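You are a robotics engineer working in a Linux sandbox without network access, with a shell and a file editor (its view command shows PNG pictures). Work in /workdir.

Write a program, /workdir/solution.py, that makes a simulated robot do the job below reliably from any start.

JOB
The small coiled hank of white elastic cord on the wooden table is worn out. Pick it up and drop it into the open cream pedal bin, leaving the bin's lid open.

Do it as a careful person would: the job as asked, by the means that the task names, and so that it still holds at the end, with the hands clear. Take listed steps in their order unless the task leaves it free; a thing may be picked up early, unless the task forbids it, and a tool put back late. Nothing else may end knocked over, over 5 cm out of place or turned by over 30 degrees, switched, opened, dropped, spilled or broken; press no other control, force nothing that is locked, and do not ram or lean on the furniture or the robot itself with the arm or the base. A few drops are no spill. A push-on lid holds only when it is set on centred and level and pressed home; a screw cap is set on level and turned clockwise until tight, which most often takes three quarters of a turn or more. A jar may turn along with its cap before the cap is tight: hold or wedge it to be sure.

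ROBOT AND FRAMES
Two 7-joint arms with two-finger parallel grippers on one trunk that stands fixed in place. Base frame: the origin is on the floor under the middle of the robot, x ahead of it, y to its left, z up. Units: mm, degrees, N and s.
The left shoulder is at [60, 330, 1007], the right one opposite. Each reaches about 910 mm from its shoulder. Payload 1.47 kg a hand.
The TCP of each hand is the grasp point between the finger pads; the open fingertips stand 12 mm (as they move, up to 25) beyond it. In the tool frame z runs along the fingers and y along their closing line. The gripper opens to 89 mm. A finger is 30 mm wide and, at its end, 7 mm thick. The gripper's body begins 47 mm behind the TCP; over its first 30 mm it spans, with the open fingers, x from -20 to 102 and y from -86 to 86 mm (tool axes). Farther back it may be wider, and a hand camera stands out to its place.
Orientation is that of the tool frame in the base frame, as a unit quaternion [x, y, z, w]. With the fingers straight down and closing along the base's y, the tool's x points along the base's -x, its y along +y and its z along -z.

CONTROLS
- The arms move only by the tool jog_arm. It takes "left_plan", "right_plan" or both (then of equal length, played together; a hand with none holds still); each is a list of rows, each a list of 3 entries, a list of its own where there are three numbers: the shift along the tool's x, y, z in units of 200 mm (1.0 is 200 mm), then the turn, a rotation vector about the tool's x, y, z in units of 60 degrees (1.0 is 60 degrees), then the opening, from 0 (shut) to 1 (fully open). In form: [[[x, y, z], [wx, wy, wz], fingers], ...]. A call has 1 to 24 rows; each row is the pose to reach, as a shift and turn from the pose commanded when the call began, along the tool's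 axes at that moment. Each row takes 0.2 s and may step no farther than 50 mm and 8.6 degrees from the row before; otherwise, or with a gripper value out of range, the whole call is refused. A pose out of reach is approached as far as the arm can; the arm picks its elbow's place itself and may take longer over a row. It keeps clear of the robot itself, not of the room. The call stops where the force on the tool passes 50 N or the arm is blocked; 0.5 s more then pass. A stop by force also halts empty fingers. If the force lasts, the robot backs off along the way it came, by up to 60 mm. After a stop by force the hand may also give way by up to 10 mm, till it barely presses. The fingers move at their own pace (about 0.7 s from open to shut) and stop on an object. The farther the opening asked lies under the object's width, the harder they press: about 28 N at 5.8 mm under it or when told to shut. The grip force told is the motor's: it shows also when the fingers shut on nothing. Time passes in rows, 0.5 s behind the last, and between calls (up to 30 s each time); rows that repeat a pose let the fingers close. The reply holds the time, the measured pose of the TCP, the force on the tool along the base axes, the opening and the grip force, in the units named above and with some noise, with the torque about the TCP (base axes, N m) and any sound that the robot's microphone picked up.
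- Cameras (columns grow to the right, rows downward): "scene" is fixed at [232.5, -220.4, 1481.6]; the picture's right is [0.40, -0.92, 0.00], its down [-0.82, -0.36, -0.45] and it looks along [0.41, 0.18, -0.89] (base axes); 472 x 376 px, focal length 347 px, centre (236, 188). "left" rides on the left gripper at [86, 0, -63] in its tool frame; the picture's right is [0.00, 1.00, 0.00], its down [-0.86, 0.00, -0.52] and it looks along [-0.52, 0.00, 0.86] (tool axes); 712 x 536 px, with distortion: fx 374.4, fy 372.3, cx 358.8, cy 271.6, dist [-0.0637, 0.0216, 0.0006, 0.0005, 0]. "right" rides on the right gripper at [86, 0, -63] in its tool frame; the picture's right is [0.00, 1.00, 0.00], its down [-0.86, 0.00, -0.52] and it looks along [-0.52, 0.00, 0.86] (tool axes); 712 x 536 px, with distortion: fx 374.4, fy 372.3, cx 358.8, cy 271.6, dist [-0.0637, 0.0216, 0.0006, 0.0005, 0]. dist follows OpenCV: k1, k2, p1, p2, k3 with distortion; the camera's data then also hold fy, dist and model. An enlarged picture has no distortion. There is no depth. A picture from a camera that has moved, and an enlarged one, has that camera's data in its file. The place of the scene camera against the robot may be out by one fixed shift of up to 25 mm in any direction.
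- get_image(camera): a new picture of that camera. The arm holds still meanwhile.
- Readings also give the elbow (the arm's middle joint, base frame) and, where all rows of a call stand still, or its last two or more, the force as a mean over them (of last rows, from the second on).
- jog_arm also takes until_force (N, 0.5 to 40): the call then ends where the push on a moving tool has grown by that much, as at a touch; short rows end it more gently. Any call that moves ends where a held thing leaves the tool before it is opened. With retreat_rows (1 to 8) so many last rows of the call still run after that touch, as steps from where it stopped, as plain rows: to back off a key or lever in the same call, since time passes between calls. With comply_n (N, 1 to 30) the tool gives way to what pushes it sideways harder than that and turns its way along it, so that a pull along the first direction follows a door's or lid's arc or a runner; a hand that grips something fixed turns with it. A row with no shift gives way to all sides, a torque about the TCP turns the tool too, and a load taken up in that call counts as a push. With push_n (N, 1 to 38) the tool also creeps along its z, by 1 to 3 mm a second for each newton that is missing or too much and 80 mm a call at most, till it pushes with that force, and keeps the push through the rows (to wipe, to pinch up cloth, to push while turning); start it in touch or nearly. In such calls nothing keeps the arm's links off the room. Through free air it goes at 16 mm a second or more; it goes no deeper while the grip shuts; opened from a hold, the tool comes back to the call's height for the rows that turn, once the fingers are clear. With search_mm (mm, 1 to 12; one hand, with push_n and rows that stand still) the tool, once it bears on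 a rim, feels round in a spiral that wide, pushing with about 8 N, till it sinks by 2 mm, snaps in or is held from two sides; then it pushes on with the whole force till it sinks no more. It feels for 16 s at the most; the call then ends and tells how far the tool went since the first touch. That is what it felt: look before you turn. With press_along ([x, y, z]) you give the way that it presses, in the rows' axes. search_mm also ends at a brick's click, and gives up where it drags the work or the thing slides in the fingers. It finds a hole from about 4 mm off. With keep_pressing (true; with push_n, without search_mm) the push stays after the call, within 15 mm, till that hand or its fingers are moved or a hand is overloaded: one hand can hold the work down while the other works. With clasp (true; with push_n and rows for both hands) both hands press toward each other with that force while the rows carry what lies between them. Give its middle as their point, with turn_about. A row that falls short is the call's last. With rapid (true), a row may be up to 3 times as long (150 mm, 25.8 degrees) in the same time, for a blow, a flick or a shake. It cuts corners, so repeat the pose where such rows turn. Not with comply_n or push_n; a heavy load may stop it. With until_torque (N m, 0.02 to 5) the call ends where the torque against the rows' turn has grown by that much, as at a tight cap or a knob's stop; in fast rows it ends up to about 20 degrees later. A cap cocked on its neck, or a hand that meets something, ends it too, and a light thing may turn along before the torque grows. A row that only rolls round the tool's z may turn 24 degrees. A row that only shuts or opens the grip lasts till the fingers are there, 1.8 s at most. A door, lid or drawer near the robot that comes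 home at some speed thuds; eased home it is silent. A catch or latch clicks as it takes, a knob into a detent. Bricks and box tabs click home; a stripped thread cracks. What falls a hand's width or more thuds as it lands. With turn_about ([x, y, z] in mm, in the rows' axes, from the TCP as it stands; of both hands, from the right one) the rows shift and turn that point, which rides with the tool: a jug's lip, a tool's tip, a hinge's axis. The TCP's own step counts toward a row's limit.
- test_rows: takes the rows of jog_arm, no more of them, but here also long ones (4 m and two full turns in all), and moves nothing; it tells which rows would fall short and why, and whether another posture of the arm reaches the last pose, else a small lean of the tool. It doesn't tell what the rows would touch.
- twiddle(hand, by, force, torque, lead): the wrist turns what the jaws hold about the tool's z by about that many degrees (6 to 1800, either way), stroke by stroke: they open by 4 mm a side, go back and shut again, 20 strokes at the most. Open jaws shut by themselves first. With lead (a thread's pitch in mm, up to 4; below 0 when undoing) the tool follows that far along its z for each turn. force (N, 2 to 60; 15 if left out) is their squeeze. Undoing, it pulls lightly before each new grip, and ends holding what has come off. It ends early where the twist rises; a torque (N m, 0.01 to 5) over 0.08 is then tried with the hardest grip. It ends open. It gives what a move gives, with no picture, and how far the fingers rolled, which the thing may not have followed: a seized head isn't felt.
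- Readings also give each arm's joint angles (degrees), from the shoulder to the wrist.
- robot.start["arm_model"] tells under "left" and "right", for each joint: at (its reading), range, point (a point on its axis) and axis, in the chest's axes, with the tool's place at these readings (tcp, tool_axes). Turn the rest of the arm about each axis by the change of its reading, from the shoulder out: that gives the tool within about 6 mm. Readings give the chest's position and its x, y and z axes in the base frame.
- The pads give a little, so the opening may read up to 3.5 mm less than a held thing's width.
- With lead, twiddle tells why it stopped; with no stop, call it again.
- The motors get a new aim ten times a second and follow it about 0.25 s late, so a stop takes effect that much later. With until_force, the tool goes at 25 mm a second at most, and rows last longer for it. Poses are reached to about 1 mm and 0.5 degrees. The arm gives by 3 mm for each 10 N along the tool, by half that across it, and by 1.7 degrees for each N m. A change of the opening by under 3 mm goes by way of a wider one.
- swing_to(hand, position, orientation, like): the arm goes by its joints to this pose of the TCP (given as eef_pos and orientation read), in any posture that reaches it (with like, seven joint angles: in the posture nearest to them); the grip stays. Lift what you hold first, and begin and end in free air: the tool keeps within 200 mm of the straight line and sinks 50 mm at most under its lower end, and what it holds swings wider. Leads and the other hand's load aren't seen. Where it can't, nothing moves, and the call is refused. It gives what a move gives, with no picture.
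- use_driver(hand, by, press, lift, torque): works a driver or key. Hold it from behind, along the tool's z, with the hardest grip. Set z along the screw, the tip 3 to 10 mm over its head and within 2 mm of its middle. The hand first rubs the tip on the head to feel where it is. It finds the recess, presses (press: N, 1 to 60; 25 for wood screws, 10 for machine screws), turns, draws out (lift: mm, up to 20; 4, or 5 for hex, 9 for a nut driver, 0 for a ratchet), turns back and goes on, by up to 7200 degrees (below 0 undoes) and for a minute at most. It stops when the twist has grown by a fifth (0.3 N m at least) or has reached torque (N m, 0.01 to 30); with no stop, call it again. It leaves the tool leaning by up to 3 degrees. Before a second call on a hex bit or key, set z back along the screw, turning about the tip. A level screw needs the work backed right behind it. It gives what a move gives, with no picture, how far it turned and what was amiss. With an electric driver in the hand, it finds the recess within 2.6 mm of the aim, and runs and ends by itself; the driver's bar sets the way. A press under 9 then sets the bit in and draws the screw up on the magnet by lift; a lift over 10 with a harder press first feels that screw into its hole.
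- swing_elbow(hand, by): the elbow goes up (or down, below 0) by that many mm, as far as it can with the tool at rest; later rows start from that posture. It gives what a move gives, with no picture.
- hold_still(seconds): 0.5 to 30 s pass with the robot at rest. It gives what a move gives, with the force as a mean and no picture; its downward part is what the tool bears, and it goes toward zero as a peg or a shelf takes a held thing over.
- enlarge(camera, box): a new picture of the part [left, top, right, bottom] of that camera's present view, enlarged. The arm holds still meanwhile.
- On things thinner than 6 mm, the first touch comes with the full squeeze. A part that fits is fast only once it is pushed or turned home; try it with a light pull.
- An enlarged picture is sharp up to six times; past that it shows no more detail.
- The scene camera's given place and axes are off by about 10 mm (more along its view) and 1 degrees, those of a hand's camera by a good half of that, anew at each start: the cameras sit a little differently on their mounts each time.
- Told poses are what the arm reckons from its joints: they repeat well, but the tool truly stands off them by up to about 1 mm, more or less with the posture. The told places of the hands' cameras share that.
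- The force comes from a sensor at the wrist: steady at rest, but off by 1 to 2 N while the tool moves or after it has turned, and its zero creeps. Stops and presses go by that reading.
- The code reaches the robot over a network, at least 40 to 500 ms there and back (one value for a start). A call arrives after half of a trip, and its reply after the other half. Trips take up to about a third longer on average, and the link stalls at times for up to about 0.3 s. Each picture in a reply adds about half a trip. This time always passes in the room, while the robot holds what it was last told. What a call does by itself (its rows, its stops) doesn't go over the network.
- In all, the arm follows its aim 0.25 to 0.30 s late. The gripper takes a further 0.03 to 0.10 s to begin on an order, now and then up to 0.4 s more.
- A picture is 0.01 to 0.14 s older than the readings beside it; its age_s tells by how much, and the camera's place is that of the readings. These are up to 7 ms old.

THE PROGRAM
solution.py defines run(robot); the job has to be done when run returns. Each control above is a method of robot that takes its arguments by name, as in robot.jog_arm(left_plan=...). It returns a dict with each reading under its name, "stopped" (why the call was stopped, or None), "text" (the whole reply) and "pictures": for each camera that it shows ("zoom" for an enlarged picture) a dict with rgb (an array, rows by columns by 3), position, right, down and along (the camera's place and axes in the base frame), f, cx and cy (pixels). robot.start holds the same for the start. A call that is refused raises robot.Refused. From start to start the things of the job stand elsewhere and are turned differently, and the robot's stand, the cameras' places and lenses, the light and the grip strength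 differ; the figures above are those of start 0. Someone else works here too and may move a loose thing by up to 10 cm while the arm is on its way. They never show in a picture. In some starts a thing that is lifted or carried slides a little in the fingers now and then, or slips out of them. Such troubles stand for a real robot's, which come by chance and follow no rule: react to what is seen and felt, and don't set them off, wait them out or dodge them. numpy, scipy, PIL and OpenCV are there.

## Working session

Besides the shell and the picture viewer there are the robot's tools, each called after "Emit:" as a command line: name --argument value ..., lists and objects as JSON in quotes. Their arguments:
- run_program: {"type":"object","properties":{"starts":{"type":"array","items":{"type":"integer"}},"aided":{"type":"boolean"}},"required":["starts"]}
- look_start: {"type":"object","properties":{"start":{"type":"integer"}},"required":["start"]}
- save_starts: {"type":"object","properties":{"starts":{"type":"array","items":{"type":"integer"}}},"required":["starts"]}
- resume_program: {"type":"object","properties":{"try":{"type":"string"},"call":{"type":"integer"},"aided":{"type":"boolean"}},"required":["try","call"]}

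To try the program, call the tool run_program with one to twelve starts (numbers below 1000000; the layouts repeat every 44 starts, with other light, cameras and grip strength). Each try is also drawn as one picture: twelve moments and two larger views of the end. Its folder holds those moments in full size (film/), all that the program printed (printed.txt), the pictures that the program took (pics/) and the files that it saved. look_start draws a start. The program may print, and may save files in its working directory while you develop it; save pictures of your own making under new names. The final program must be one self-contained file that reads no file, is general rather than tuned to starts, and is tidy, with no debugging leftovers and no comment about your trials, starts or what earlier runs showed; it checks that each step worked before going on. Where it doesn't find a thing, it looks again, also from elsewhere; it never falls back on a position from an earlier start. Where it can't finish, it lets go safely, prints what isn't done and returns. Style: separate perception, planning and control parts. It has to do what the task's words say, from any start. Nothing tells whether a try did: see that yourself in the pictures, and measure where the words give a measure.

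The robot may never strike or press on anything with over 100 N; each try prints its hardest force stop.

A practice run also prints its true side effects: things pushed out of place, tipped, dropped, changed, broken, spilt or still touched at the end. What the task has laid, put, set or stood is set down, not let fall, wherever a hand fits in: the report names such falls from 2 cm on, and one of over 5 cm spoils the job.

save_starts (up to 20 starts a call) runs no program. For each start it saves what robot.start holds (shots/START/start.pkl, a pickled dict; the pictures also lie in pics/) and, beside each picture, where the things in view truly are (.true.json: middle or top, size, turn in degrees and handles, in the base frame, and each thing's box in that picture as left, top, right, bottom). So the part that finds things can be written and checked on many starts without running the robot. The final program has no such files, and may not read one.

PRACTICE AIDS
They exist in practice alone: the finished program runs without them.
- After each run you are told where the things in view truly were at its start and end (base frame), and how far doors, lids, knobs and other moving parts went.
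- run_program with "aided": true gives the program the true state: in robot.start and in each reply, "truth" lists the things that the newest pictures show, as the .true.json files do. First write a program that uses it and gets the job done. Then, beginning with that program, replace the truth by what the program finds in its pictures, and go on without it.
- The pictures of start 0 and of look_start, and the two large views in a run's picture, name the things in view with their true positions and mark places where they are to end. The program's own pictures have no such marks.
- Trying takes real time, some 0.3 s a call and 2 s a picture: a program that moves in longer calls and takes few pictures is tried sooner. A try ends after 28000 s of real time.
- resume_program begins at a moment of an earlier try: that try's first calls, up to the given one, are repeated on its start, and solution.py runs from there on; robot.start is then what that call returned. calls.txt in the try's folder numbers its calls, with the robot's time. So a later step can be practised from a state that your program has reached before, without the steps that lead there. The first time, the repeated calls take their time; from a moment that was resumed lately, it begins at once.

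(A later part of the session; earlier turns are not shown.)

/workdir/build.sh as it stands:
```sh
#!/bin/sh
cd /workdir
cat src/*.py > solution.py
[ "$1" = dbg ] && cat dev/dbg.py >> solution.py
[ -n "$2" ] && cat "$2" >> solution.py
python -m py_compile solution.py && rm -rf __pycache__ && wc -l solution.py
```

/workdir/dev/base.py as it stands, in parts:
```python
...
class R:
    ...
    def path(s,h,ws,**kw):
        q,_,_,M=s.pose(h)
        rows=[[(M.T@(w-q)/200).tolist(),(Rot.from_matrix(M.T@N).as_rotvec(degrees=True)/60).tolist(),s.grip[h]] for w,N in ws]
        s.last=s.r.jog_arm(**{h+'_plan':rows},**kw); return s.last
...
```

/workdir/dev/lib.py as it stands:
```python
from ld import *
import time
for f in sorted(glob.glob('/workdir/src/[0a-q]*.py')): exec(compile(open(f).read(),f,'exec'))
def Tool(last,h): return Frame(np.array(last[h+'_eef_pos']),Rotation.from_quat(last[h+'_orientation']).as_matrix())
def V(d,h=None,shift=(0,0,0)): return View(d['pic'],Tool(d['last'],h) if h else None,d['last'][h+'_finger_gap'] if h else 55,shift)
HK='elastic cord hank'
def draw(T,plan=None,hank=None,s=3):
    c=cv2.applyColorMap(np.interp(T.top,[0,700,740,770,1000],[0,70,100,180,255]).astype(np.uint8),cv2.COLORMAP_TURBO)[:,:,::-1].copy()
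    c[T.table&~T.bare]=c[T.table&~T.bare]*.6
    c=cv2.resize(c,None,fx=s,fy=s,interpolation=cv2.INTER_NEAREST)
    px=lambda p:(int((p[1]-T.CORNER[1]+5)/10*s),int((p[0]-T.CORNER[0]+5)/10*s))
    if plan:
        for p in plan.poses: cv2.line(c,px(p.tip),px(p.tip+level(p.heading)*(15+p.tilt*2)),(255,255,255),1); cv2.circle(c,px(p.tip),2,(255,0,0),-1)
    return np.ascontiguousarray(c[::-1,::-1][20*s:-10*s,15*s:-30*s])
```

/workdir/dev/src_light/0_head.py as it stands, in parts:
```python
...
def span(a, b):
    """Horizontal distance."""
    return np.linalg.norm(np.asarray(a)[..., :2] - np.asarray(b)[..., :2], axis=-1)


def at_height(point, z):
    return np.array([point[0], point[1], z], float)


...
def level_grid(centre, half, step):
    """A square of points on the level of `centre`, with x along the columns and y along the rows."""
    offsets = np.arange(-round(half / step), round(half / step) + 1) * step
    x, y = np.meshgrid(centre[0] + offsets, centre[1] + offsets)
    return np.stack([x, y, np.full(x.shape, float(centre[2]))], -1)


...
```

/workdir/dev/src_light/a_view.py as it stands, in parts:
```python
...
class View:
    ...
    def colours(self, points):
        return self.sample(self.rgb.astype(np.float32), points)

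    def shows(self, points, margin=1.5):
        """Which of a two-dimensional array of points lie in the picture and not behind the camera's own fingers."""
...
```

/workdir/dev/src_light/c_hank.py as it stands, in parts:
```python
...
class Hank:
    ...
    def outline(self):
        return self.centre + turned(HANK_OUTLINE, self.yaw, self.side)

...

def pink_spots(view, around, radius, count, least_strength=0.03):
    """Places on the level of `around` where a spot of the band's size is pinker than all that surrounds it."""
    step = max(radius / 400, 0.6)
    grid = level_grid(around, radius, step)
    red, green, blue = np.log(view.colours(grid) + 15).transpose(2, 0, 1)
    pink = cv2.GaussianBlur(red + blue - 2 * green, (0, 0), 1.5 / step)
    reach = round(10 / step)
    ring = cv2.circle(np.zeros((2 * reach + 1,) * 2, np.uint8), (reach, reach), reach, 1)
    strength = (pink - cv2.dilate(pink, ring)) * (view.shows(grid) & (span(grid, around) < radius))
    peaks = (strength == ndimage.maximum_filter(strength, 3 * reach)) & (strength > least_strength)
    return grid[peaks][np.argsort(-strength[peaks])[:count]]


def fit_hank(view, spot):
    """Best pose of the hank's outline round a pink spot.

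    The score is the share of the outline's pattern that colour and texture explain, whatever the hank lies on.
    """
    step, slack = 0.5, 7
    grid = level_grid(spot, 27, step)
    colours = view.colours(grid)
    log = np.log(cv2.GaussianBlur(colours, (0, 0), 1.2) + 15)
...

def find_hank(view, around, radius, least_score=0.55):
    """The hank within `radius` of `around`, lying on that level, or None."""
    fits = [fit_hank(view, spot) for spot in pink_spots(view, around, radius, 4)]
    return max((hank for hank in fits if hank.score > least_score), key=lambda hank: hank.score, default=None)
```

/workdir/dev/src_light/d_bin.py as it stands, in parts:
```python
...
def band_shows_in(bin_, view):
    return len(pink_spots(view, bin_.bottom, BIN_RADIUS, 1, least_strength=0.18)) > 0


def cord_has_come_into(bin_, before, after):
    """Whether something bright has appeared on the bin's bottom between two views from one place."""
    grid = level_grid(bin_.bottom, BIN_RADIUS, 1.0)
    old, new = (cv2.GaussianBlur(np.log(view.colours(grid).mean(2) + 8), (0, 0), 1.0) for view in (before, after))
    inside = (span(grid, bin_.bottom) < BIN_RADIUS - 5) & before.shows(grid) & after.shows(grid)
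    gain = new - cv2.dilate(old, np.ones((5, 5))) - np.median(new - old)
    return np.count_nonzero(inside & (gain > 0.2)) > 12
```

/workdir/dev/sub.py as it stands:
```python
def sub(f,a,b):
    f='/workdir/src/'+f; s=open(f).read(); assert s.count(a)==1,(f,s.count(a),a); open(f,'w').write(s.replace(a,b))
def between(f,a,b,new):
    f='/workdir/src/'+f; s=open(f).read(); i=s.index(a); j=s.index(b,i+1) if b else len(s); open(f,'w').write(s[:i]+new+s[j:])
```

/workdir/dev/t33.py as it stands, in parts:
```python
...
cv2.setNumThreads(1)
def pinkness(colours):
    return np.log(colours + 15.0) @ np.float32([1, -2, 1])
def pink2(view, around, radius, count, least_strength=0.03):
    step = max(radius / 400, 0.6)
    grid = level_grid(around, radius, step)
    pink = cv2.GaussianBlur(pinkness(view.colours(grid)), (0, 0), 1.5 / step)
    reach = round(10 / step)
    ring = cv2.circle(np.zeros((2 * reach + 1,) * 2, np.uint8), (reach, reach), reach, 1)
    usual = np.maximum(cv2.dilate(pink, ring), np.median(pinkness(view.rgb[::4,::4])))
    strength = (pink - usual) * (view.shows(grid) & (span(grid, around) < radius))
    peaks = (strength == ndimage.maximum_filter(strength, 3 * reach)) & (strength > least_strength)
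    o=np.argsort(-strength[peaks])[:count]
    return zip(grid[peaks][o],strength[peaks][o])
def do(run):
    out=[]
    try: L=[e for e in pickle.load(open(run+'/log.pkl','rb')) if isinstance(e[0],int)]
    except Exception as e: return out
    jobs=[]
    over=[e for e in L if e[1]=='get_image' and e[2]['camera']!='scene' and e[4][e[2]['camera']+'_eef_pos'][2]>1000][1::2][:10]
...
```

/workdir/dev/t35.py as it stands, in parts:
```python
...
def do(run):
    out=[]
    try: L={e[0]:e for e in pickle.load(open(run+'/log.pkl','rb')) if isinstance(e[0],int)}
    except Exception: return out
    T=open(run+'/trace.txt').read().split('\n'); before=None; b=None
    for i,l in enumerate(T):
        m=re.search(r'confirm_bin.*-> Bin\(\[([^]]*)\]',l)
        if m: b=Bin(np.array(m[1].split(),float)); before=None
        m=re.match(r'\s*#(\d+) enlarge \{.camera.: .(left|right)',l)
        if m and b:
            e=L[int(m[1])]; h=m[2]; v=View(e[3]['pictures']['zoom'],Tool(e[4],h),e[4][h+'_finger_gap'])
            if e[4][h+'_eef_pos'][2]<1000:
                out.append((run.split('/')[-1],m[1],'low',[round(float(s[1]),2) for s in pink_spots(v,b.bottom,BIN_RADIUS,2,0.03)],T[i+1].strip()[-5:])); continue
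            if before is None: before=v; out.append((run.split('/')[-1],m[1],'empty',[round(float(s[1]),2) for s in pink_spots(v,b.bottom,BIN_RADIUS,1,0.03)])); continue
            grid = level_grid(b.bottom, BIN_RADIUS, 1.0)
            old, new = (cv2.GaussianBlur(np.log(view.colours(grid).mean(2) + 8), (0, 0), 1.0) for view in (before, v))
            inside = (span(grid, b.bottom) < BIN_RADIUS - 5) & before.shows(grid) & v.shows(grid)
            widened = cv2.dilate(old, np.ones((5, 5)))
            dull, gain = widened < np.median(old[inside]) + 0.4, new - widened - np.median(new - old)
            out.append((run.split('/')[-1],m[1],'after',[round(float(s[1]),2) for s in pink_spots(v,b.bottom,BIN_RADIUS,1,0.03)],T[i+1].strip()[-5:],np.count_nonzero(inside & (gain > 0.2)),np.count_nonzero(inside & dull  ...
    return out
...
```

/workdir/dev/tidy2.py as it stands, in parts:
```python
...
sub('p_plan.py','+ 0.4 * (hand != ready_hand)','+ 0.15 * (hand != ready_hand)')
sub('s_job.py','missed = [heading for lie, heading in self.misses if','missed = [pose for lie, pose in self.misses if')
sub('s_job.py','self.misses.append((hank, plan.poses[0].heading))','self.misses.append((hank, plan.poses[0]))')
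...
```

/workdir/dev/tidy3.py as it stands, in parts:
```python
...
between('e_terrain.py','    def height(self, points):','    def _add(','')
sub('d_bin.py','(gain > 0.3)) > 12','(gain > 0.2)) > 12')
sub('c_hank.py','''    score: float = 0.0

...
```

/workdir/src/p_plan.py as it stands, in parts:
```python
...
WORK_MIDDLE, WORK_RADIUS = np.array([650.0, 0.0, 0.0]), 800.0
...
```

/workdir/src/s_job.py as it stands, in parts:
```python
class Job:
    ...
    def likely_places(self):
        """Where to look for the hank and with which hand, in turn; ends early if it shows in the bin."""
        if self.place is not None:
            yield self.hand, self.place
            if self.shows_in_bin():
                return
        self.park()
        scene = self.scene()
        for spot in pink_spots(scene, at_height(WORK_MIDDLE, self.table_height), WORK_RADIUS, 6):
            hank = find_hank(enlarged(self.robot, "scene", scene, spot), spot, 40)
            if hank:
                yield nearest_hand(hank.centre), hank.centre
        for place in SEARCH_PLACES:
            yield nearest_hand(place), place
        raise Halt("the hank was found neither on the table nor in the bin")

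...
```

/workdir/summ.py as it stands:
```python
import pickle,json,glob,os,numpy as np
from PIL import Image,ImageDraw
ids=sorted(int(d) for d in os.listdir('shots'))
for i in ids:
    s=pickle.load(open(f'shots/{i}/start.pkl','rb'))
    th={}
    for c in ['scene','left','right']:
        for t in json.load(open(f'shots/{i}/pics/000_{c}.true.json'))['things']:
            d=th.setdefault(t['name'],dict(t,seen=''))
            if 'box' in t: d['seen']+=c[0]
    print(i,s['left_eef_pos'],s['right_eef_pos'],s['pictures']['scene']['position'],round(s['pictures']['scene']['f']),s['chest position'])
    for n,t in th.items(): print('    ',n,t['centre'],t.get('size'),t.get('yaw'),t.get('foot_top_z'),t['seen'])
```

```bash
cd /workdir && python - <<'E'
import sys; sys.path.insert(0,'dev')
from sub import *
between('c_hank.py','def pink_spots(','def fit_hank(','''def pinkness(colours):
    return np.log(colours.astype(np.float32) + 15) @ np.float32([1, -2, 1])


def pink_spots(view, around, radius, count, least_strength):
    """Places and strengths of spots of the band's size, on the level of `around`, that are pinker than all round."""
    step = max(radius / 400, 0.6)
    grid = level_grid(around, radius, step)
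    pink = cv2.GaussianBlur(pinkness(view.colours(grid)), (0, 0), 1.5 / step)
    reach = round(10 / step)
    ring = cv2.circle(np.zeros((2 * reach + 1,) * 2, np.uint8), (reach, reach), reach, 1)
    background = np.maximum(cv2.dilate(pink, ring), np.median(pinkness(view.rgb)))
    strength = (pink - background) * (view.shows(grid) & (span(grid, around) < radius))
    peaks = (strength == ndimage.maximum_filter(strength, 3 * reach)) & (strength > least_strength)
    return sorted(zip(grid[peaks], strength[peaks]), key=lambda spot: -spot[1])[:count]


''')
between('c_hank.py','def find_hank(',None,'''def find_hank(view, around, radius):
    """The hank within `radius` of `around`, lying on that level, or None; a vivid band makes up for a poor outline."""
    fits = [(fit_hank(view, spot), strength) for spot, strength in pink_spots(view, around, radius, 4, 0.07)]
    hanks = [hank for hank, strength in fits if hank.score > (0.37 if strength > 0.36 else 0.55)]
    return max(hanks, key=lambda hank: hank.score, default=None)


''')
sub('s_job.py','for spot in pink_spots(scene, at_height(WORK_MIDDLE, self.table_height), WORK_RADIUS, 6):','for spot, _ in pink_spots(scene, at_height(WORK_MIDDLE, self.table_height), WORK_RADIUS, 6, 0.03):')
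sub('d_bin.py','''    """Whether something bright has appeared on the bin's bottom between two views from one place."""''','''    """Whether something bright has appeared on the bin's bottom, off the shiny bar, between views from one place."""''')
sub('d_bin.py','''    gain = new - cv2.dilate(old, np.ones((5, 5))) - np.median(new - old)
    return np.count_nonzero(inside & (gain > 0.2)) > 12''','''    widened = cv2.dilate(old, np.ones((5, 5)))
    dull, gain = widened < np.median(old) + 0.4, new - widened - np.median(new - old)
    return np.count_nonzero(inside & dull & (gain > 0.2)) > 12''')
sub('d_bin.py','BIN_RADIUS, 1, least_strength=0.18)','BIN_RADIUS, 1, 0.18)')
E
cd dev; sed -i 's/        if m and b:/        if m and b and int(m[1]) in L:/; s/np.median(old\[inside\])/np.median(old)/' t35.py;  python t35.py
```

```text
('030_start6', '58', 'after', [0.68], ' None', np.int64(0), np.int64(0))
('040_start49', '98', 'after', [0.03], 'False', np.int64(0), np.int64(0))
('043_start67', '37', 'after', [], 'False', np.int64(0), np.int64(0))
('043_start67', '207', 'after', [0.64], ' True', np.int64(179), np.int64(179))
('043_start68', '37', 'after', [], 'False', np.int64(0), np.int64(0))
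('043_start68', '155', 'after', [0.66], ' True', np.int64(249), np.int64(249))
('043_start69', '37', 'after', [0.06], 'False', np.int64(0), np.int64(0))
('043_start69', '208', 'after', [0.59], ' True', np.int64(212), np.int64(212))
('043_start70', '37', 'after', [], 'False', np.int64(0), np.int64(0))
('043_start70', '95', 'after', [0.68], ' True', np.int64(262), np.int64(262))
('043_start71', '37', 'after', [], 'False', np.int64(0), np.int64(0))
('043_start71', '375', 'after', [0.53], ' True', np.int64(371), np.int64(371))
('043_start72', '37', 'after', [0.04], 'False', np.int64(0), np.int64(0))
('043_start72', '93', 'after', [0.6], ' True', np.int64(194), np.int64(194))
('043_start73', '37', 'after', [0.03], 'False', np.int64(0), np.int64(0))
('043_start73', '95', 'after', [0.59], ' True', np.int64(203), np.int64(203))
('043_start89', '37', 'after', [], 'False', np.int64(0), np.int64(0))
('043_start89', '120', 'after', [0.6], ' True', np.int64(59), np.int64(59))
('043_start89', '129', 'after', [0.59], ' True', np.int64(86), np.int64(86))
('043_start91', '37', 'after', [0.04], 'False', np.int64(0), np.int64(0))
('043_start91', '86', 'after', [0.64], ' True', np.int64(143), np.int64(143))
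('043_start93', '36', 'after', [0.03], 'False', np.int64(0), np.int64(0))
('043_start93', '168', 'after', [0.64], ' True', np.int64(128), np.int64(128))
('053_start0', '83', 'after', [], 'False', np.int64(535), np.int64(0))
('053_start15', '94', 'after', [0.59], ' True', np.int64(363), np.int64(363))
('053_start21', '132', 'after', [0.57], ' True', np.int64(197), np.int64(197))
('053_start26', '131', 'after', [0.67], ' True', np.int64(657), np.int64(252))
('053_start89', '123', 'after', [], 'False', np.int64(0), np.int64(0))
('053_start101', '167', 'after', [], 'False', np.int64(0), np.int64(0))
('053_start103', '155', 'after', [0.66], ' True', np.int64(156), np.int64(156))
('055_start100', '84', 'after', [0.52], ' True', np.int64(438), np.int64(438))
('056_start0', '129', 'after', [0.55], ' True', np.int64(835), np.int64(321))
('056_start3', '90', 'after', [0.54], ' True', np.int64(192), np.int64(192))
('056_start26', '130', 'after', [0.5], ' True', np.int64(753), np.int64(334))
('056_start100', '122', 'after', [0.62], ' True', np.int64(173), np.int64(173))
('056_start103', '103', 'after', [], 'False', np.int64(0), np.int64(0))
('056_start103', '162', 'after', [0.67], ' True', np.int64(175), np.int64(175))
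('056_start105', '129', 'after', [0.68], ' True', np.int64(182), np.int64(182))
low [0, 0, 0, 0, 0, 0, 0, 0, 0, 0, 0, 0, 0, 0, 0.03, 0.28, 0.36, 0.36, 0.39, 0.4, 0.43, 0.45, 0.45, 0.46, 0.46, 0.46, 0.47, 0.47, 0.47, 0.48, 0.48, 0.48, 0.48, 0.49, 0.49, 0.49, 0.49, 0.5, 0.5, 0.51, 0.51, 0.52, 0.53, 0.53, 0.53, 0.54, 0.55, 0.55, 0.55, 0.56, 0.56, 0.57, 0.57, 0.58, 0.58, 0.58, 0.58, 0.58, 0.58, 0.58, 0.59, 0.59, 0.59, 0.59, 0.59, 0.59, 0.6, 0.6, 0.6, 0.61, 0.61, 0.62, 0.62, 0.62, 0.62, 0.62, 0.62, 0.62, 0.62, 0.62, 0.63, 0.63, 0.63, 0.63, 0.63, 0.63, 0.64, 0.65, 0.65, 0.65, 0.65, 0.65, 0.65, 0.66, 0.66, 0.67, 0.67, 0.67, 0.69, 0.7]
[('027_start0', '120', 'low', [0.63], '0.61)'), ('027_start2', '37', 'low', [0.46, 0.03], '0.76)'), ('027_start8', '43', 'low', [0.58], '0.59)'), ('030_start1', '51', 'low', [0.67], '0.60)'), ('030_start3', '100', 'low', [0.36], '0.77)'), ('030_start4', '63', 'low', [0.66, 0.04], '0.62)'), ('030_start5', '36', 'low', [0.62, 0.05], '0.60)'), ('030_start6', '37', 'low', [0.65], ' None'), ('030_start7', '38', 'low', [0.66], '0.60)'), ('030_start9', '65', 'low', [0.49], '0.80)'), ('030_start10', '37', 'low', [0.53], '0.79)'), ('030_start11', '67', 'low', [0.59, 0.03], '0.57)'), ('030_start12', '50', 'low', [0.45, 0.05], '0.71)'), ('030_start13', '50', 'low', [0.48], '0.80)'), ('030_start14', '36', 'low', [0.61], '0.62)'), ('046_start98', '70', 'low', [], ' True'), ('046_start98', '108', 'low', [], ' True')]
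empty [0.04, 0.04, 0.04, 0.05, 0.06, 0.06, 0.07, 0.09, 0.53, 0.65]
```

```bash
cd /workdir && grep -n -A1 "enlarge" runs/046_start98/trace.txt | cut -c1-160; echo; cd dev; sed -i "s/^print('empty'.*/print([r for r in R if r[2]=='empty' and (r[3][:1] or [0])[0]>.08]); print([r[:2]+r[4:] for r in R if r[2]=='low' and (r[3][:1] or [0])[0]<.18])/" t35.py; python t35.py | tail -2
```

```text
34:  #22 enlarge {'camera': 'right', 'box': [275, 198, 423, 310]} T[ela [745.0, 79.0, 753.0] 104.0] T[ped [423.0, -79.0, 172.0] 70.0]
35-find_bin -> None
--
39:  #25 enlarge {'camera': 'scene', 'box': [144, 85, 223, 147]} T[ela [745.0, 79.0, 753.0] 104.0] T[ped [423.0, -79.0, 172.0] 70.0]
40-  find_hank([756.  48. 750.], 40) -> Hank([756.5  51.5 750. ] yaw 102 side 1 sc 0.84)
--
85:    #49 enlarge {'camera': 'left', 'box': [260, 300, 460, 450]} T[ela [745.0, 79.0, 753.0] 104.0] T[ped [423.0, -79.0, 172.0] 70.0]
86-    #50 t77.0 jog_arm left n3 [744.4, 80.5, 779.6] ask 23.4 gap 22.9 gf 0.1 F [0.2, 1.3, 1.7] el [ 344.  257. 1059.]  
87:    #51 enlarge {'camera': 'left', 'box': [260, 300, 460, 450]} T[ela [744.0, 79.0, 753.0] 104.0] T[ped [423.0, -79.0, 172.0] 70.0]
88-      #52 t78.1 jog_arm left n1 [744.2, 80.1, 779.6] ask 23.4 gap 22.9 gf 0.2 F [0.4, 1.3, 2.1] el [ 344.  257. 1059.]  
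--
92:    #55 enlarge {'camera': 'left', 'box': [260, 300, 460, 450]} T[ela [743.0, 78.0, 754.0] 102.0] T[ped [423.0, -79.0, 172.0] 70.0]
93-    #56 t82.1 jog_arm left n3 [743.5, 79.8, 778.3] ask 27.2 gap 26.9 gf 0.1 F [0.1, -0.2, -0.1] el [ 343.  256. 1060.]  
--
95:    #58 enlarge {'camera': 'left', 'box': [260, 300, 460, 450]} T[ela [744.0, 78.0, 753.0] 102.0] T[ped [423.0, -79.0, 172.0] 70.0]
96-    #59 t84.9 jog_arm left n3 [743.5, 79.8, 778.2] ask 27.7 gap 27.9 gf 0.1 F [0.0, -0.2, -0.2] el [ 343.  256. 1060.]  
--
98:    #61 enlarge {'camera': 'left', 'box': [260, 300, 460, 450]} T[ela [743.0, 78.0, 753.0] 102.0] T[ped [423.0, -79.0, 172.0] 70.0]
99-    #62 t87.9 jog_arm left n3 [743.5, 79.8, 778.3] ask 27.5 gap 27.3 gf 0.1 F [0.1, -0.2, -0.2] el [ 343.  256. 1060.]  
--
101:    #64 enlarge {'camera': 'left', 'box': [260, 300, 460, 450]} T[ela [744.0, 78.0, 753.0] 102.0] T[ped [423.0, -79.0, 172.0] 70.0]
102-    #65 t90.7 jog_arm left n3 [743.5, 79.8, 778.3] ask 27.7 gap 27.9 gf 0.1 F [0.2, 0.1, -0.1] el [ 343.  256. 1060.]  
--
104:    #67 enlarge {'camera': 'left', 'box': [260, 300, 460, 450]} T[ela [743.0, 78.0, 753.0] 102.0] T[ped [423.0, -79.0, 172.0] 70.0]
105-    #68 t93.8 jog_arm left n3 [743.5, 79.8, 778.3] ask 27.6 gap 27.3 gf 0.0 F [0.1, 0.0, 0.0] el [ 343.  256. 1060.]  
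--
107:    #70 enlarge {'camera': 'left', 'box': [260, 300, 460, 450]} T[ela [744.0, 78.0, 753.0] 102.0] T[ped [423.0, -79.0, 172.0] 70.0]
108-  pinch(left, Pose([743.   73.5 754. ] -96 15), 24.9) -> True
--
164:    #94 enlarge {'camera': 'left', 'box': [260, 300, 460, 450]} T[ela [696.0, 3.0, 753.0] -180.0] T[ped [423.0, -79.0, 172.0] 70.0]
165-    #95 t143.0 jog_arm left n3 [692.6, 2.1, 775.3] ask 23.6 gap 25.2 gf 3.5 F [0.1, 0.1, 0.1] el [ 318.  197. 1075.]  
166:    #96 enlarge {'camera': 'left', 'box': [260, 300, 460, 450]} T[ela [696.0, 1.0, 754.0] -179.0] T[ped [423.0, -79.0, 172.0] 70.0]
167-    #97 t144.5 jog_arm left n3 [692.6, 2.1, 775.3] ask 27.3 gap 27.3 gf 0.0 F [0.3, 0.2, 0.1] el [ 318.  197. 1075.]  
--
169:    #99 enlarge {'camera': 'left', 'box': [260, 300, 460, 450]} T[ela [696.0, 2.0, 754.0] -180.0] T[ped [423.0, -79.0, 172.0] 70.0]
170-    #100 t147.3 jog_arm left n3 [692.6, 2.1, 775.3] ask 28.4 gap 28.8 gf 0.2 F [0.1, 0.2, 0.0] el [ 318.  197. 1075.]  
--
172:    #102 enlarge {'camera': 'left', 'box': [260, 300, 460, 450]} T[ela [696.0, 1.0, 754.0] 180.0] T[ped [423.0, -79.0, 172.0] 70.0]
173-    #103 t150.3 jog_arm left n3 [692.6, 2.1, 775.3] ask 29.0 gap 29.2 gf 0.0 F [0.2, 0.1, 0.1] el [ 318.  197. 1075.]  
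--
175:    #105 enlarge {'camera': 'left', 'box': [260, 300, 460, 450]} T[ela [696.0, 2.0, 754.0] 180.0] T[ped [423.0, -79.0, 172.0] 70.0]
176-    #106 t153.3 jog_arm left n3 [692.6, 2.1, 775.3] ask 28.6 gap 28.3 gf 0.1 F [0.1, 0.2, 0.1] el [ 318.  197. 1075.]  
--
178:    #108 enlarge {'camera': 'left', 'box': [260, 300, 460, 450]} T[ela [696.0, 2.0, 753.0] 180.0] T[ped [423.0, -79.0, 172.0] 70.0]
179-  pinch(left, Pose([692.5   2.3 750.2] -24 0), 25.1) -> True

[('030_start6', '46', 'empty', [0.65]), ('035_start28', '78', 'empty', [0.53]), ('054_start21', '339', 'empty', [0.09])]
[('040_start49', '69', 'False'), ('046_start98', '49', '059.]'), ('046_start98', '51', '059.]'), ('046_start98', '55', '060.]'), ('046_start98', '58', '060.]'), ('046_start98', '61', '060.]'), ('046_start98', '64', '060.]'), ('046_start98', '67', '060.]'), ('046_start98', '70', ' True'), ('046_start98', '94', '075.]'), ('046_start98', '96', '075.]'), ('046_start98', '99', '075.]'), ('046_start98', '102', '075.]'), ('046_start98', '105', '075.]'), ('046_start98', '108', ' True')]
```

```bash
cd /workdir && ./build.sh dbg
```

```text
1241 solution.py
```

Emit:
run_program --starts '[108,109,110,111,112,113,114,115,116,117,132,133]'

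```text
start 108: the program ran to its end; ended at 177 s after 117 calls; force stops 0; side effects: none; picture: runs/057_start108/film.png
truly, at the start (base frame, mm): elastic cord hank middle [735.0, 221.0, 753.0], turned -144.0 degrees; pedal bin middle [501.0, -144.0, 172.0], turned 116.0 degrees
truly, at the end (base frame, mm): elastic cord hank middle [498.0, -104.0, 26.0], turned -166.0 degrees; pedal bin middle [501.0, -144.0, 172.0], turned 117.0 degrees
truly, parts that move: pedal bin lid turns from 0 (shut) to 94 (open) degrees: 94 at the start, 94 to 94 on the way, 94 at the end; pedal turns from 0 (shut) to 6 (open) degrees: -0 at the start, -0 to -0 on the way, -0 at the end; left craft cupboard door turns from 0 (shut) to 108 (open) degrees: 0 at the start, 0 to 0 on the way, 0 at the end
Done: the hank lies in the bin.

start 109: the program ran to its end; ended at 152 s after 89 calls; force stops 0; side effects: none; picture: runs/057_start109/film.png
truly, at the start (base frame, mm): elastic cord hank middle [737.0, 348.0, 753.0], turned -48.0 degrees; pedal bin middle [433.0, -171.0, 172.0], turned -109.0 degrees
truly, at the end (base frame, mm): elastic cord hank middle [440.0, -154.0, 26.0], turned -48.0 degrees; pedal bin middle [433.0, -171.0, 172.0], turned -109.0 degrees
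truly, parts that move: die press lever turns from 0 (shut) to 36 (open) degrees: -0 at the start, -0 to -0 on the way, -0 at the end; pedal bin lid turns from 0 (shut) to 94 (open) degrees: 94 at the start, 94 to 94 on the way, 94 at the end; pedal turns from 0 (shut) to 6 (open) degrees: -0 at the start, -0 to -0 on the way, -0 at the end
Done: the hank lies in the bin.

start 110: the program ran to its end; ended at 306 s after 193 calls; force stops 0; side effects: none; picture: runs/057_start110/film.png
truly, at the start (base frame, mm): elastic cord hank middle [832.0, 256.0, 753.0], turned -76.0 degrees; pedal bin middle [518.0, -262.0, 172.0], turned 105.0 degrees
truly, at the end (base frame, mm): pedal bin middle [518.0, -262.0, 172.0], turned 105.0 degrees
truly, parts that move: pedal bin lid turns from 0 (shut) to 94 (open) degrees: 94 at the start, 94 to 94 on the way, 94 at the end; left craft cupboard door turns from 0 (shut) to 108 (open) degrees: 0 at the start, 0 to 0 on the way, 0 at the end; pedal turns from 0 (shut) to 6 (open) degrees: -0 at the start, -0 to -0 on the way, -0 at the end
Not done: putting the hank into the bin, because the hank was found neither on the table nor in the bin.

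start 111: the program ran to its end; ended at 167 s after 107 calls; force stops 0; side effects: none; picture: runs/057_start111/film.png
truly, at the start (base frame, mm): elastic cord hank middle [536.0, 265.0, 753.0], turned -23.0 degrees; pedal bin middle [630.0, -326.0, 172.0], turned -176.0 degrees; die press lever middle [806.0, 280.0, 881.0], turned to -0.0 degrees (shut 0.0, open 36.0); stiff felt square middle [765.0, 175.0, 751.0], turned -96.0 degrees; cotton square middle [725.0, -16.0, 763.0], its own corners [[621.0, 85.0, 764.0], [619.0, -108.0, 763.0], [816.0, -111.0, 763.0], [818.0, 83.0, 763.0]], 100% lying open; wool pressing mat middle [730.0, -12.0, 756.0], turned -90.0 degrees; stiff felt square middle [833.0, 175.0, 751.0], turned -87.0 degrees; tailor's chalk middle [661.0, 482.0, 753.0], turned -70.0 degrees; stiff felt square middle [901.0, 175.0, 751.0], turned -78.0 degrees
truly, at the end (base frame, mm): elastic cord hank middle [536.0, -279.0, 26.0], turned -57.0 degrees; pedal bin middle [630.0, -326.0, 172.0], turned -176.0 degrees
truly, parts that move: die press lever turns from 0 (shut) to 36 (open) degrees: -0 at the start, -0 to -0 on the way, -0 at the end; pedal bin lid turns from 0 (shut) to 94 (open) degrees: 94 at the start, 94 to 94 on the way, 94 at the end; left craft cupboard door turns from 0 (shut) to 108 (open) degrees: 0 at the start, 0 to 0 on the way, 0 at the end; pedal turns from 0 (shut) to 6 (open) degrees: -0 at the start, -0 to -0 on the way, -0 at the end
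Done: the hank lies in the bin.

start 112: the program ran to its end; ended at 331 s after 225 calls; force stops 0; side effects: none; picture: runs/057_start112/film.png
truly, at the start (base frame, mm): elastic cord hank middle [722.0, 100.0, 753.0], turned 99.0 degrees; pedal bin middle [485.0, -338.0, 172.0], turned -56.0 degrees
truly, at the end (base frame, mm): elastic cord hank middle [504.0, -352.0, 27.0], turned -28.0 degrees; pedal bin middle [485.0, -338.0, 172.0], turned -56.0 degrees
truly, parts that move: pedal bin lid turns from 0 (shut) to 94 (open) degrees: 94 at the start, 94 to 94 on the way, 94 at the end; left craft cupboard door turns from 0 (shut) to 108 (open) degrees: 0 at the start, 0 to 0 on the way, 0 at the end
Done: the hank lies in the bin.

start 113: the program ran to its end; ended at 254 s after 150 calls; force stops 0; side effects: none; picture: runs/057_start113/film.png
truly, at the start (base frame, mm): elastic cord hank middle [825.0, 91.0, 753.0], turned -92.0 degrees; pedal bin middle [445.0, 97.0, 172.0], turned 38.0 degrees
truly, at the end (base frame, mm): elastic cord hank middle [497.0, 70.0, 26.0], turned -62.0 degrees; pedal bin middle [445.0, 97.0, 172.0], turned 38.0 degrees
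truly, parts that move: pedal bin lid turns from 0 (shut) to 94 (open) degrees: 94 at the start, 94 to 94 on the way, 94 at the end; pedal turns from 0 (shut) to 6 (open) degrees: -0 at the start, -0 to -0 on the way, -0 at the end
Done: the hank lies in the bin.

start 114: the program ran to its end; ended at 218 s after 136 calls; force stops 0; side effects: none; picture: runs/057_start114/film.png
truly, at the start (base frame, mm): elastic cord hank middle [597.0, 297.0, 753.0], turned -68.0 degrees; pedal bin middle [562.0, -303.0, 172.0], turned -84.0 degrees; cotton square middle [775.0, 134.0, 763.0], its own corners [[671.0, 235.0, 764.0], [669.0, 42.0, 763.0], [867.0, 39.0, 763.0], [868.0, 232.0, 763.0]], 100% lying open; wool pressing mat middle [780.0, 138.0, 756.0], turned -90.0 degrees; stiff felt square middle [815.0, 325.0, 751.0], turned -96.0 degrees; die press lever middle [856.0, 430.0, 881.0], turned to -0.0 degrees (shut 0.0, open 36.0)
truly, at the end (base frame, mm): elastic cord hank middle [585.0, -305.0, 26.0], turned -122.0 degrees; pedal bin middle [562.0, -303.0, 172.0], turned -84.0 degrees
truly, parts that move: die press lever turns from 0 (shut) to 36 (open) degrees: -0 at the start, -0 to -0 on the way, -0 at the end; pedal bin lid turns from 0 (shut) to 94 (open) degrees: 94 at the start, 94 to 94 on the way, 94 at the end; left craft cupboard door turns from 0 (shut) to 108 (open) degrees: 0 at the start, 0 to 0 on the way, 0 at the end; pedal turns from 0 (shut) to 6 (open) degrees: -0 at the start, -0 to -0 on the way, -0 at the end
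Done: the hank lies in the bin.

start 115: the program ran to its end; ended at 228 s after 128 calls; force stops 0; side effects: none; picture: runs/057_start115/film.png
truly, at the start (base frame, mm): elastic cord hank middle [764.0, 58.0, 753.0], turned -168.0 degrees; pedal bin middle [552.0, -112.0, 172.0], turned 20.0 degrees; sponge middle [805.0, -479.0, 816.0]; cotton square middle [890.0, -64.0, 763.0], its own corners [[888.0, 81.0, 764.0], [751.0, -54.0, 763.0], [888.0, -196.0, 763.0], [1026.0, -60.0, 763.0]], 100% lying open; wool pressing mat middle [897.0, -65.0, 756.0], turned -135.0 degrees
truly, at the end (base frame, mm): elastic cord hank middle [602.0, -124.0, 27.0], turned -172.0 degrees; pedal bin middle [552.0, -112.0, 172.0], turned 20.0 degrees
truly, parts that move: pedal bin lid turns from 0 (shut) to 94 (open) degrees: 94 at the start, 94 to 94 on the way, 94 at the end; left craft cupboard door turns from 0 (shut) to 108 (open) degrees: 0 at the start, 0 to 0 on the way, 0 at the end; pedal turns from 0 (shut) to 6 (open) degrees: -0 at the start, -0 to -0 on the way, -0 at the end
Done: the hank lies in the bin.

start 116: the program ran to its end; ended at 199 s after 131 calls; force stops 0; side effects: elastic hank on the floor; picture: runs/057_start116/film.png
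truly, at the start (base frame, mm): elastic cord hank middle [783.0, 125.0, 753.0], turned -36.0 degrees; pedal bin middle [381.0, 67.0, 172.0], turned 56.0 degrees
truly, at the end (base frame, mm): elastic cord hank middle [611.0, 373.0, 2.0], turned 117.0 degrees; pedal bin middle [381.0, 67.0, 172.0], turned 56.0 degrees
Not done: putting the hank into the bin, because the hank was found neither on the table nor in the bin.

start 117: the program ran to its end; ended at 219 s after 146 calls; force stops 0; side effects: none; picture: runs/057_start117/film.png
truly, at the start (base frame, mm): elastic cord hank middle [747.0, 6.0, 753.0], turned -54.0 degrees; pedal bin middle [414.0, -225.0, 172.0], turned -3.0 degrees
truly, at the end (base frame, mm): elastic cord hank middle [462.0, -223.0, 26.0], turned -71.0 degrees; pedal bin middle [414.0, -225.0, 172.0], turned -3.0 degrees
truly, parts that move: pedal bin lid turns from 0 (shut) to 94 (open) degrees: 94 at the start, 94 to 94 on the way, 94 at the end; pedal turns from 0 (shut) to 6 (open) degrees: -0 at the start, -0 to -0 on the way, -0 at the end; left craft cupboard door turns from 0 (shut) to 108 (open) degrees: 0 at the start, 0 to 0 on the way, 0 at the end
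Done: the hank lies in the bin.

start 132: the program ran to its end; ended at 236 s after 132 calls; force stops 0; side effects: none; picture: runs/057_start132/film.png
truly, at the start (base frame, mm): elastic cord hank middle [692.0, 70.0, 753.0], turned -63.0 degrees; pedal bin middle [522.0, -218.0, 172.0], turned -109.0 degrees
truly, at the end (base frame, mm): elastic cord hank middle [527.0, -219.0, 26.0], turned -72.0 degrees; pedal bin middle [522.0, -218.0, 172.0], turned -109.0 degrees
truly, parts that move: pedal bin lid turns from 0 (shut) to 94 (open) degrees: 94 at the start, 94 to 94 on the way, 94 at the end; left craft cupboard door turns from 0 (shut) to 108 (open) degrees: 0 at the start, 0 to 0 on the way, 0 at the end; pedal turns from 0 (shut) to 6 (open) degrees: -0 at the start, -0 to -0 on the way, -0 at the end
Done: the hank lies in the bin.

start 133: the program ran to its end; ended at 185 s after 114 calls; force stops 0; side effects: none; picture: runs/057_start133/film.png
truly, at the start (base frame, mm): elastic cord hank middle [675.0, 309.0, 753.0], turned -128.0 degrees; pedal bin middle [340.0, -431.0, 172.0], turned 28.0 degrees; cotton square middle [775.0, 34.0, 763.0], its own corners [[671.0, 135.0, 764.0], [669.0, -58.0, 763.0], [866.0, -61.0, 763.0], [868.0, 132.0, 763.0]], 100% lying open; wool pressing mat middle [780.0, 38.0, 756.0], turned -90.0 degrees; stiff felt square middle [815.0, 225.0, 751.0], turned -96.0 degrees; die press lever middle [856.0, 330.0, 881.0], turned to -0.0 degrees (shut 0.0, open 36.0); stiff felt square middle [883.0, 225.0, 751.0], turned -87.0 degrees
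truly, at the end (base frame, mm): elastic cord hank middle [363.0, -419.0, 26.0], turned -45.0 degrees; pedal bin middle [340.0, -431.0, 172.0], turned 28.0 degrees
truly, parts that move: die press lever turns from 0 (shut) to 36 (open) degrees: -0 at the start, -0 to -0 on the way, -0 at the end; pedal bin lid turns from 0 (shut) to 94 (open) degrees: 94 at the start, 94 to 94 on the way, 94 at the end; pedal turns from 0 (shut) to 6 (open) degrees: -0 at the start, -0 to -0 on the way, -0 at the end
Done: the hank lies in the bin.
```

```bash
cd /workdir && python dev/summ.py 57
```

```text
057_start108 surveys 5 NOPLAN 
     735,222,751 l c2.84 h42 t35 z380 t10 pinch 19.2/6.9 LEFT@[731.4, 218.1, 823.9] PICKFAIL 
     758,149,752 l c0.30 h54 t10 z380 t10 pinch 25.2/7.3 band+ ok
057_start109 surveys 5 
     732,350,748 l c0.21 h-72 t0 z380 t5 PICKFAIL 
     646,313,749 l c0.19 h-90 t0 z380 t5 pinch 25.2/8.6 band+ ok
057_start110 surveys 14 
     830,256,748 l>r c0.40 h48 t30 z790 t30 pinch 25.5/7.3 
     636,50,752 r c0.04 h18 t0 z380 t0 pinch 26.0/9.2 band- band- cord- notinbin DROPFAIL band- cord- notinbin
057_start111 surveys 5 
     536,263,751 l>r c0.50 h-54 t0 z793 t0 pinch 26.5/7.5 LEFT@[482.0, 60.6, 819.1] 
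     519,221,752 r c0.25 h-30 t10 z380 t0 pinch 25.7/8.2 band+ ok
057_start112 surveys 13 
     720,103,748 l c1.49 h-108 t5 z462 t30 pinch 25.2/10.7 LEFT@[731.1, -21.2, 817.3] DROPFAIL 
     751,-21,752 l>l c1.54 h18 t25 z794 t25 pinch 25.6/8.1 LEFT@[651.6, 1.4, 817.6] 
     647,-43,755 r c1.06 h-96 t10 z380 t5 PICKFAIL 
     733,-22,754 r c0.51 h90 t20 z380 t0 pinch 26.0/7.4 LEFT@[721.9, -83.4, 819.5] DROPFAIL 
     679,-87,752 r c0.81 h72 t15 z380 t0 pinch 24.8/9.4 LEFT@[477.3, -335.6, 555.7] DROPFAIL band+
057_start113 surveys 9 
     823,91,747 l>r c0.36 h30 t35 z789 t35 PICKFAIL 
     785,27,747 r>r c0.39 h54 t30 z789 t30 pinch 26.5/7.1 LEFT@[621.2, 59.4, 809.6] band- cord- notinbin 
     633,70,755 l c0.07 h-18 t0 z380 t0 pinch 26.0/8.0 band+ ok
057_start114 surveys 7 
     593,298,748 l>r c0.42 h-96 t5 z790 t5 pinch 25.2/6.1 
     480,103,755 r c0.05 h48 t0 z380 t0 pinch 25.2/7.3 band+ ok
057_start115 surveys 6 
     762,62,748 l>r c0.43 h-24 t35 z790 t35 pinch 26.5/7.3 
     595,88,754 r c0.05 h36 t0 z380 t0 PICKFAIL 
     652,72,752 r c0.07 h18 t5 z380 t0 pinch 25.5/7.4 band+ ok
057_start116 surveys 12 
     779,122,755 l>l c2.31 h-60 t15 z797 t15 pinch 24.8/7.4 LEFT@[645.1, 164.4, 821.3] band- cord- notinbin
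057_start117 surveys 7 
     743,5,752 l>l c0.62 h-78 t20 z794 t20 PICKFAIL 
     799,-6,751 r>r c0.47 h66 t35 z793 t35 LEFT@[803.0, -9.2, 778.8] pinch 26.8/7.6 
     673,14,753 r c0.04 h24 t0 z380 t0 pinch 26.0/7.1 band+ ok
057_start132 surveys 7 
     690,74,753 l c0.50 h-90 t5 z423 t30 PICKFAIL 
     749,7,754 r>r c0.78 h78 t25 z796 t25 pinch 25.8/7.0 
     727,63,754 r c0.38 h30 t20 z380 t0 pinch 25.2/7.1 band+ ok
057_start133 surveys 5 
     676,310,750 l>r c0.39 h24 t35 z792 t35 pinch 25.2/7.9 
     486,-36,754 r c0.06 h30 t0 z380 t0 pinch 25.2/7.1 band+ ok
```

```bash
cd /workdir && for s in 110 116; do echo == $s; n=$(grep -n "held thing" runs/057_start$s/trace.txt | tail -1 | cut -d: -f1); sed -n "$((n-22)),$((n+22))p" runs/057_start$s/trace.txt | cut -c1-230; done
```

```text
== 110
== 116
    follow(left, [Pose([788.1 116.2 754.9] -60 15)]) -> True
    #48 t81.7 jog_arm left n3 [785.3, 122.1, 779.7] ask 35.3 gap 34.9 gf 0.1 F [-0.1, -0.2, 0.0] el [ 343.  267. 1073.]  
    #49 t83.2 jog_arm left n3 [785.3, 122.1, 779.7] ask 35.3 gap 34.9 gf 0.0 F [-0.1, -0.2, -0.1] el [ 343.  267. 1073.]  
    #50 t84.5 jog_arm left n3 [785.4, 122.1, 778.6] ask 35.3 gap 34.9 gf 0.1 F [-0.1, -0.2, 0.0] el [ 343.  267. 1073.]  
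    #51 t85.8 jog_arm left n3 [785.4, 122.1, 778.7] ask 35.3 gap 34.9 gf 0.0 F [-0.3, -0.2, 0.0] el [ 343.  267. 1073.]  
    #52 t87.1 jog_arm left n3 [785.4, 122.1, 778.7] ask 35.3 gap 34.9 gf 0.1 F [-0.2, -0.2, 0.0] el [ 343.  267. 1073.]  
    #53 t88.5 jog_arm left n3 [785.2, 122.1, 777.8] ask 35.3 gap 34.9 gf 0.0 F [-0.2, -0.1, 0.0] el [ 343.  267. 1072.]  
    #54 t89.8 jog_arm left n3 [785.2, 122.1, 777.8] ask 35.3 gap 34.9 gf 0.2 F [-0.1, -0.1, 0.0] el [ 343.  267. 1072.]  
    #55 t91.1 jog_arm left n3 [785.3, 122.1, 777.6] ask 35.3 gap 34.9 gf 0.0 F [0.0, -0.2, 1.6] el [ 344.  267. 1072.]  
    #56 t92.4 jog_arm left n3 [785.3, 122.1, 777.6] ask 35.3 gap 34.9 gf 0.1 F [0.6, -0.5, 2.1] el [ 344.  267. 1072.]  
    #57 t93.7 jog_arm left n3 [785.1, 122.2, 777.6] ask 35.3 gap 34.9 gf 0.0 F [-0.1, -0.2, 0.7] el [ 344.  267. 1072.]  
    #58 t95.0 jog_arm left n3 [785.2, 122.2, 777.7] ask 35.3 gap 34.9 gf 0.1 F [-0.3, 0.0, 0.3] el [ 344.  267. 1072.]  
    #59 t96.6 jog_arm left n3 [785.1, 122.0, 778.1] ask 27.8 gap 28.1 gf 0.1 F [-0.2, -0.1, 0.2] el [ 343.  267. 1073.]  
    #60 t97.9 jog_arm left n3 [785.1, 122.0, 778.2] ask 23.8 gap 24.8 gf 1.9 F [-0.2, -0.3, 0.4] el [ 343.  267. 1073.]  
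    #61 t99.2 jog_arm left n3 [785.0, 122.2, 778.1] ask 26.6 gap 26.6 gf 0.1 F [-0.2, 0.0, -0.1] el [ 343.  267. 1073.]  
    #62 t100.8 jog_arm left n3 [785.1, 122.1, 778.2] ask 22.6 gap 24.8 gf 7.4 F [-0.3, 0.0, 0.0] el [ 343.  267. 1073.]  
  pinch(left, Pose([788.1 116.2 754.9] -60 15), 25.3) -> True
    #63 t101.7 jog_arm left n1 [783.7, 122.4, 821.7] ask 22.6 gap 24.8 gf 7.7 F [-0.2, 0.0, -1.7] el [ 339.  269. 1092.]  
  follow(left, [Pose([788.1 116.2 799.9] -60 15)]) -> True
  holds(left) -> True
pick_up -> True
relay(left, [5: ..Pose([650.  160.  796.8] -42 15)]) ...
    #64 t103.8 jog_arm left n5 [645.1, 164.4, 821.3] ask 22.6 gap 23.0 gf 0.0 F [0.1, 0.0, 0.0] el [ 240.  283. 1239.] stopped in row 5 (left hand): the held thing left the tool; the comman ['heard: thud']
  follow(left, [4: ..Pose([650.  160.  796.8] -42 15)]) -> False
    #65 t105.6 jog_arm left n5 [776.2, 127.7, 820.5] ask 22.6 gap 22.3 gf 0.0 F [-0.4, 0.0, 0.4] el [ 335.  273. 1106.]  
  follow(left, [5: ..Pose([779.8 122.2 796.8] -60 15)]) -> True
  set_down(left) ...
      #66 t106.7 jog_arm left n2 [776.4, 127.6, 820.5] ask 22.6 gap 22.3 gf 0.0 F [-0.2, -0.1, 0.0] el [ 334.  273. 1107.]  
    holds(left) -> False
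    #67 t108.2 jog_arm left n3 [776.4, 127.6, 820.5] ask 55.0 gap 55.1 gf 0.1 F [-0.2, -0.1, -0.1] el [ 334.  273. 1107.]  
      #68 t109.1 jog_arm left n1 [776.4, 127.6, 820.5] ask 55.0 gap 55.1 gf 0.1 F [-0.1, -0.1, 0.0] el [ 334.  273. 1107.]  
    follow(left, [Pose([779.8 122.2 796.8] -60 15)]) -> True
  set_down -> None
relay -> None
look_for_hank() ...
  survey(left, [779.8 122.2 747.7]) ...
    plan_travel(left, Pose([779.8 122.2 796.8] -60 15), Pose([ 731.8  136.  1075. ] -16 30)) -> [8: ..Pose([ 731.8  136.  1075. ] -16 30)]
      #69 t111.9 jog_arm left n9 [720.0, 139.4, 1096.9] ask 55.0 gap 55.1 gf 0.1 F [-0.1, -0.2, 0.0] el [ 198.  281. 1266.]  
    follow(left, [8: ..Pose([ 731.8  136.  1075. ] -16 30)]) -> True
    #70 t113.0 swing_to left n0 [727.4, 168.5, 1097.6] ask 0.0 gap 55.1 gf 0.0 F [-0.1, -0.2, -0.3] el [ 203.  299. 1266.]  
    #71 t115.0 hold_still left n0 [727.5, 168.5, 1097.4] ask 0.0 gap 55.1 gf 0.1 F [-0.2, -0.3, 0.0] el [ 203.  299. 1266.]  
    #72 get_image {'camera': 'left'} 
      #73 t116.6 jog_arm left n2 [712.4, 110.8, 1096.3] ask 55.0 gap 55.1 gf 0.2 F [-0.1, -0.1, -0.2] el [ 201.  284. 1265.]  
    follow(left, [Pose([ 723.5  107.2 1075. ] -16 30)]) -> True
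    #74 t118.5 hold_still left n0 [712.2, 110.6, 1096.3] ask 0.0 gap 55.1 gf 0.0 F [-0.1, -0.2, -0.1] el [ 201.  285. 1265.]  sed: invalid option -- '2'
Usage: sed [OPTION]... {script-only-if-no-other-script} [input-file]...

  -n, --quiet, --silent
                 suppress automatic printing of pattern space
      --debug
                 annotate program execution
  -e script, --expression=script
                 add the script to the commands to be executed
  -f script-file, --file=script-file
                 add the contents of script-file to the commands to be executed
  --follow-symlinks
                 follow symlinks when processing in place
  -i[SUFFIX], --in-place[=SUFFIX]
                 edit files in place (makes backup if SUFFIX supplied)
  -l N, --line-length=N
                 specify the desired line-wrap length for the 'l' command
  --posix
                 disable all GNU extensions.
  -E, -r, --regexp-extended
                 use extended regular expressions in the script
                 (for portability use POSIX -E).
  -s, --separate
                 consider files as separate rather than as a single,
                 continuous long stream.
      --sandbox
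                 operate in sandbox mode (disable e/r/w commands).
  -u, --unbuffered
                 load minimal amounts of data from the input files and flush
                 the output buffers more often
  -z, --null-data
                 separate lines by NUL characters
      --help     display this help and exit
      --version  output version information and exit

If no -e, --expression, -f, or --file option is given, then the first
non-option argument is taken as the sed script to interpret.  All
remaining arguments are names of input files; if no input files are
specified, then the standard input is read.

GNU sed home page: <https://www.gnu.org/software/sed/>.
General help using GNU software: <https://www.gnu.org/gethelp/>.
```

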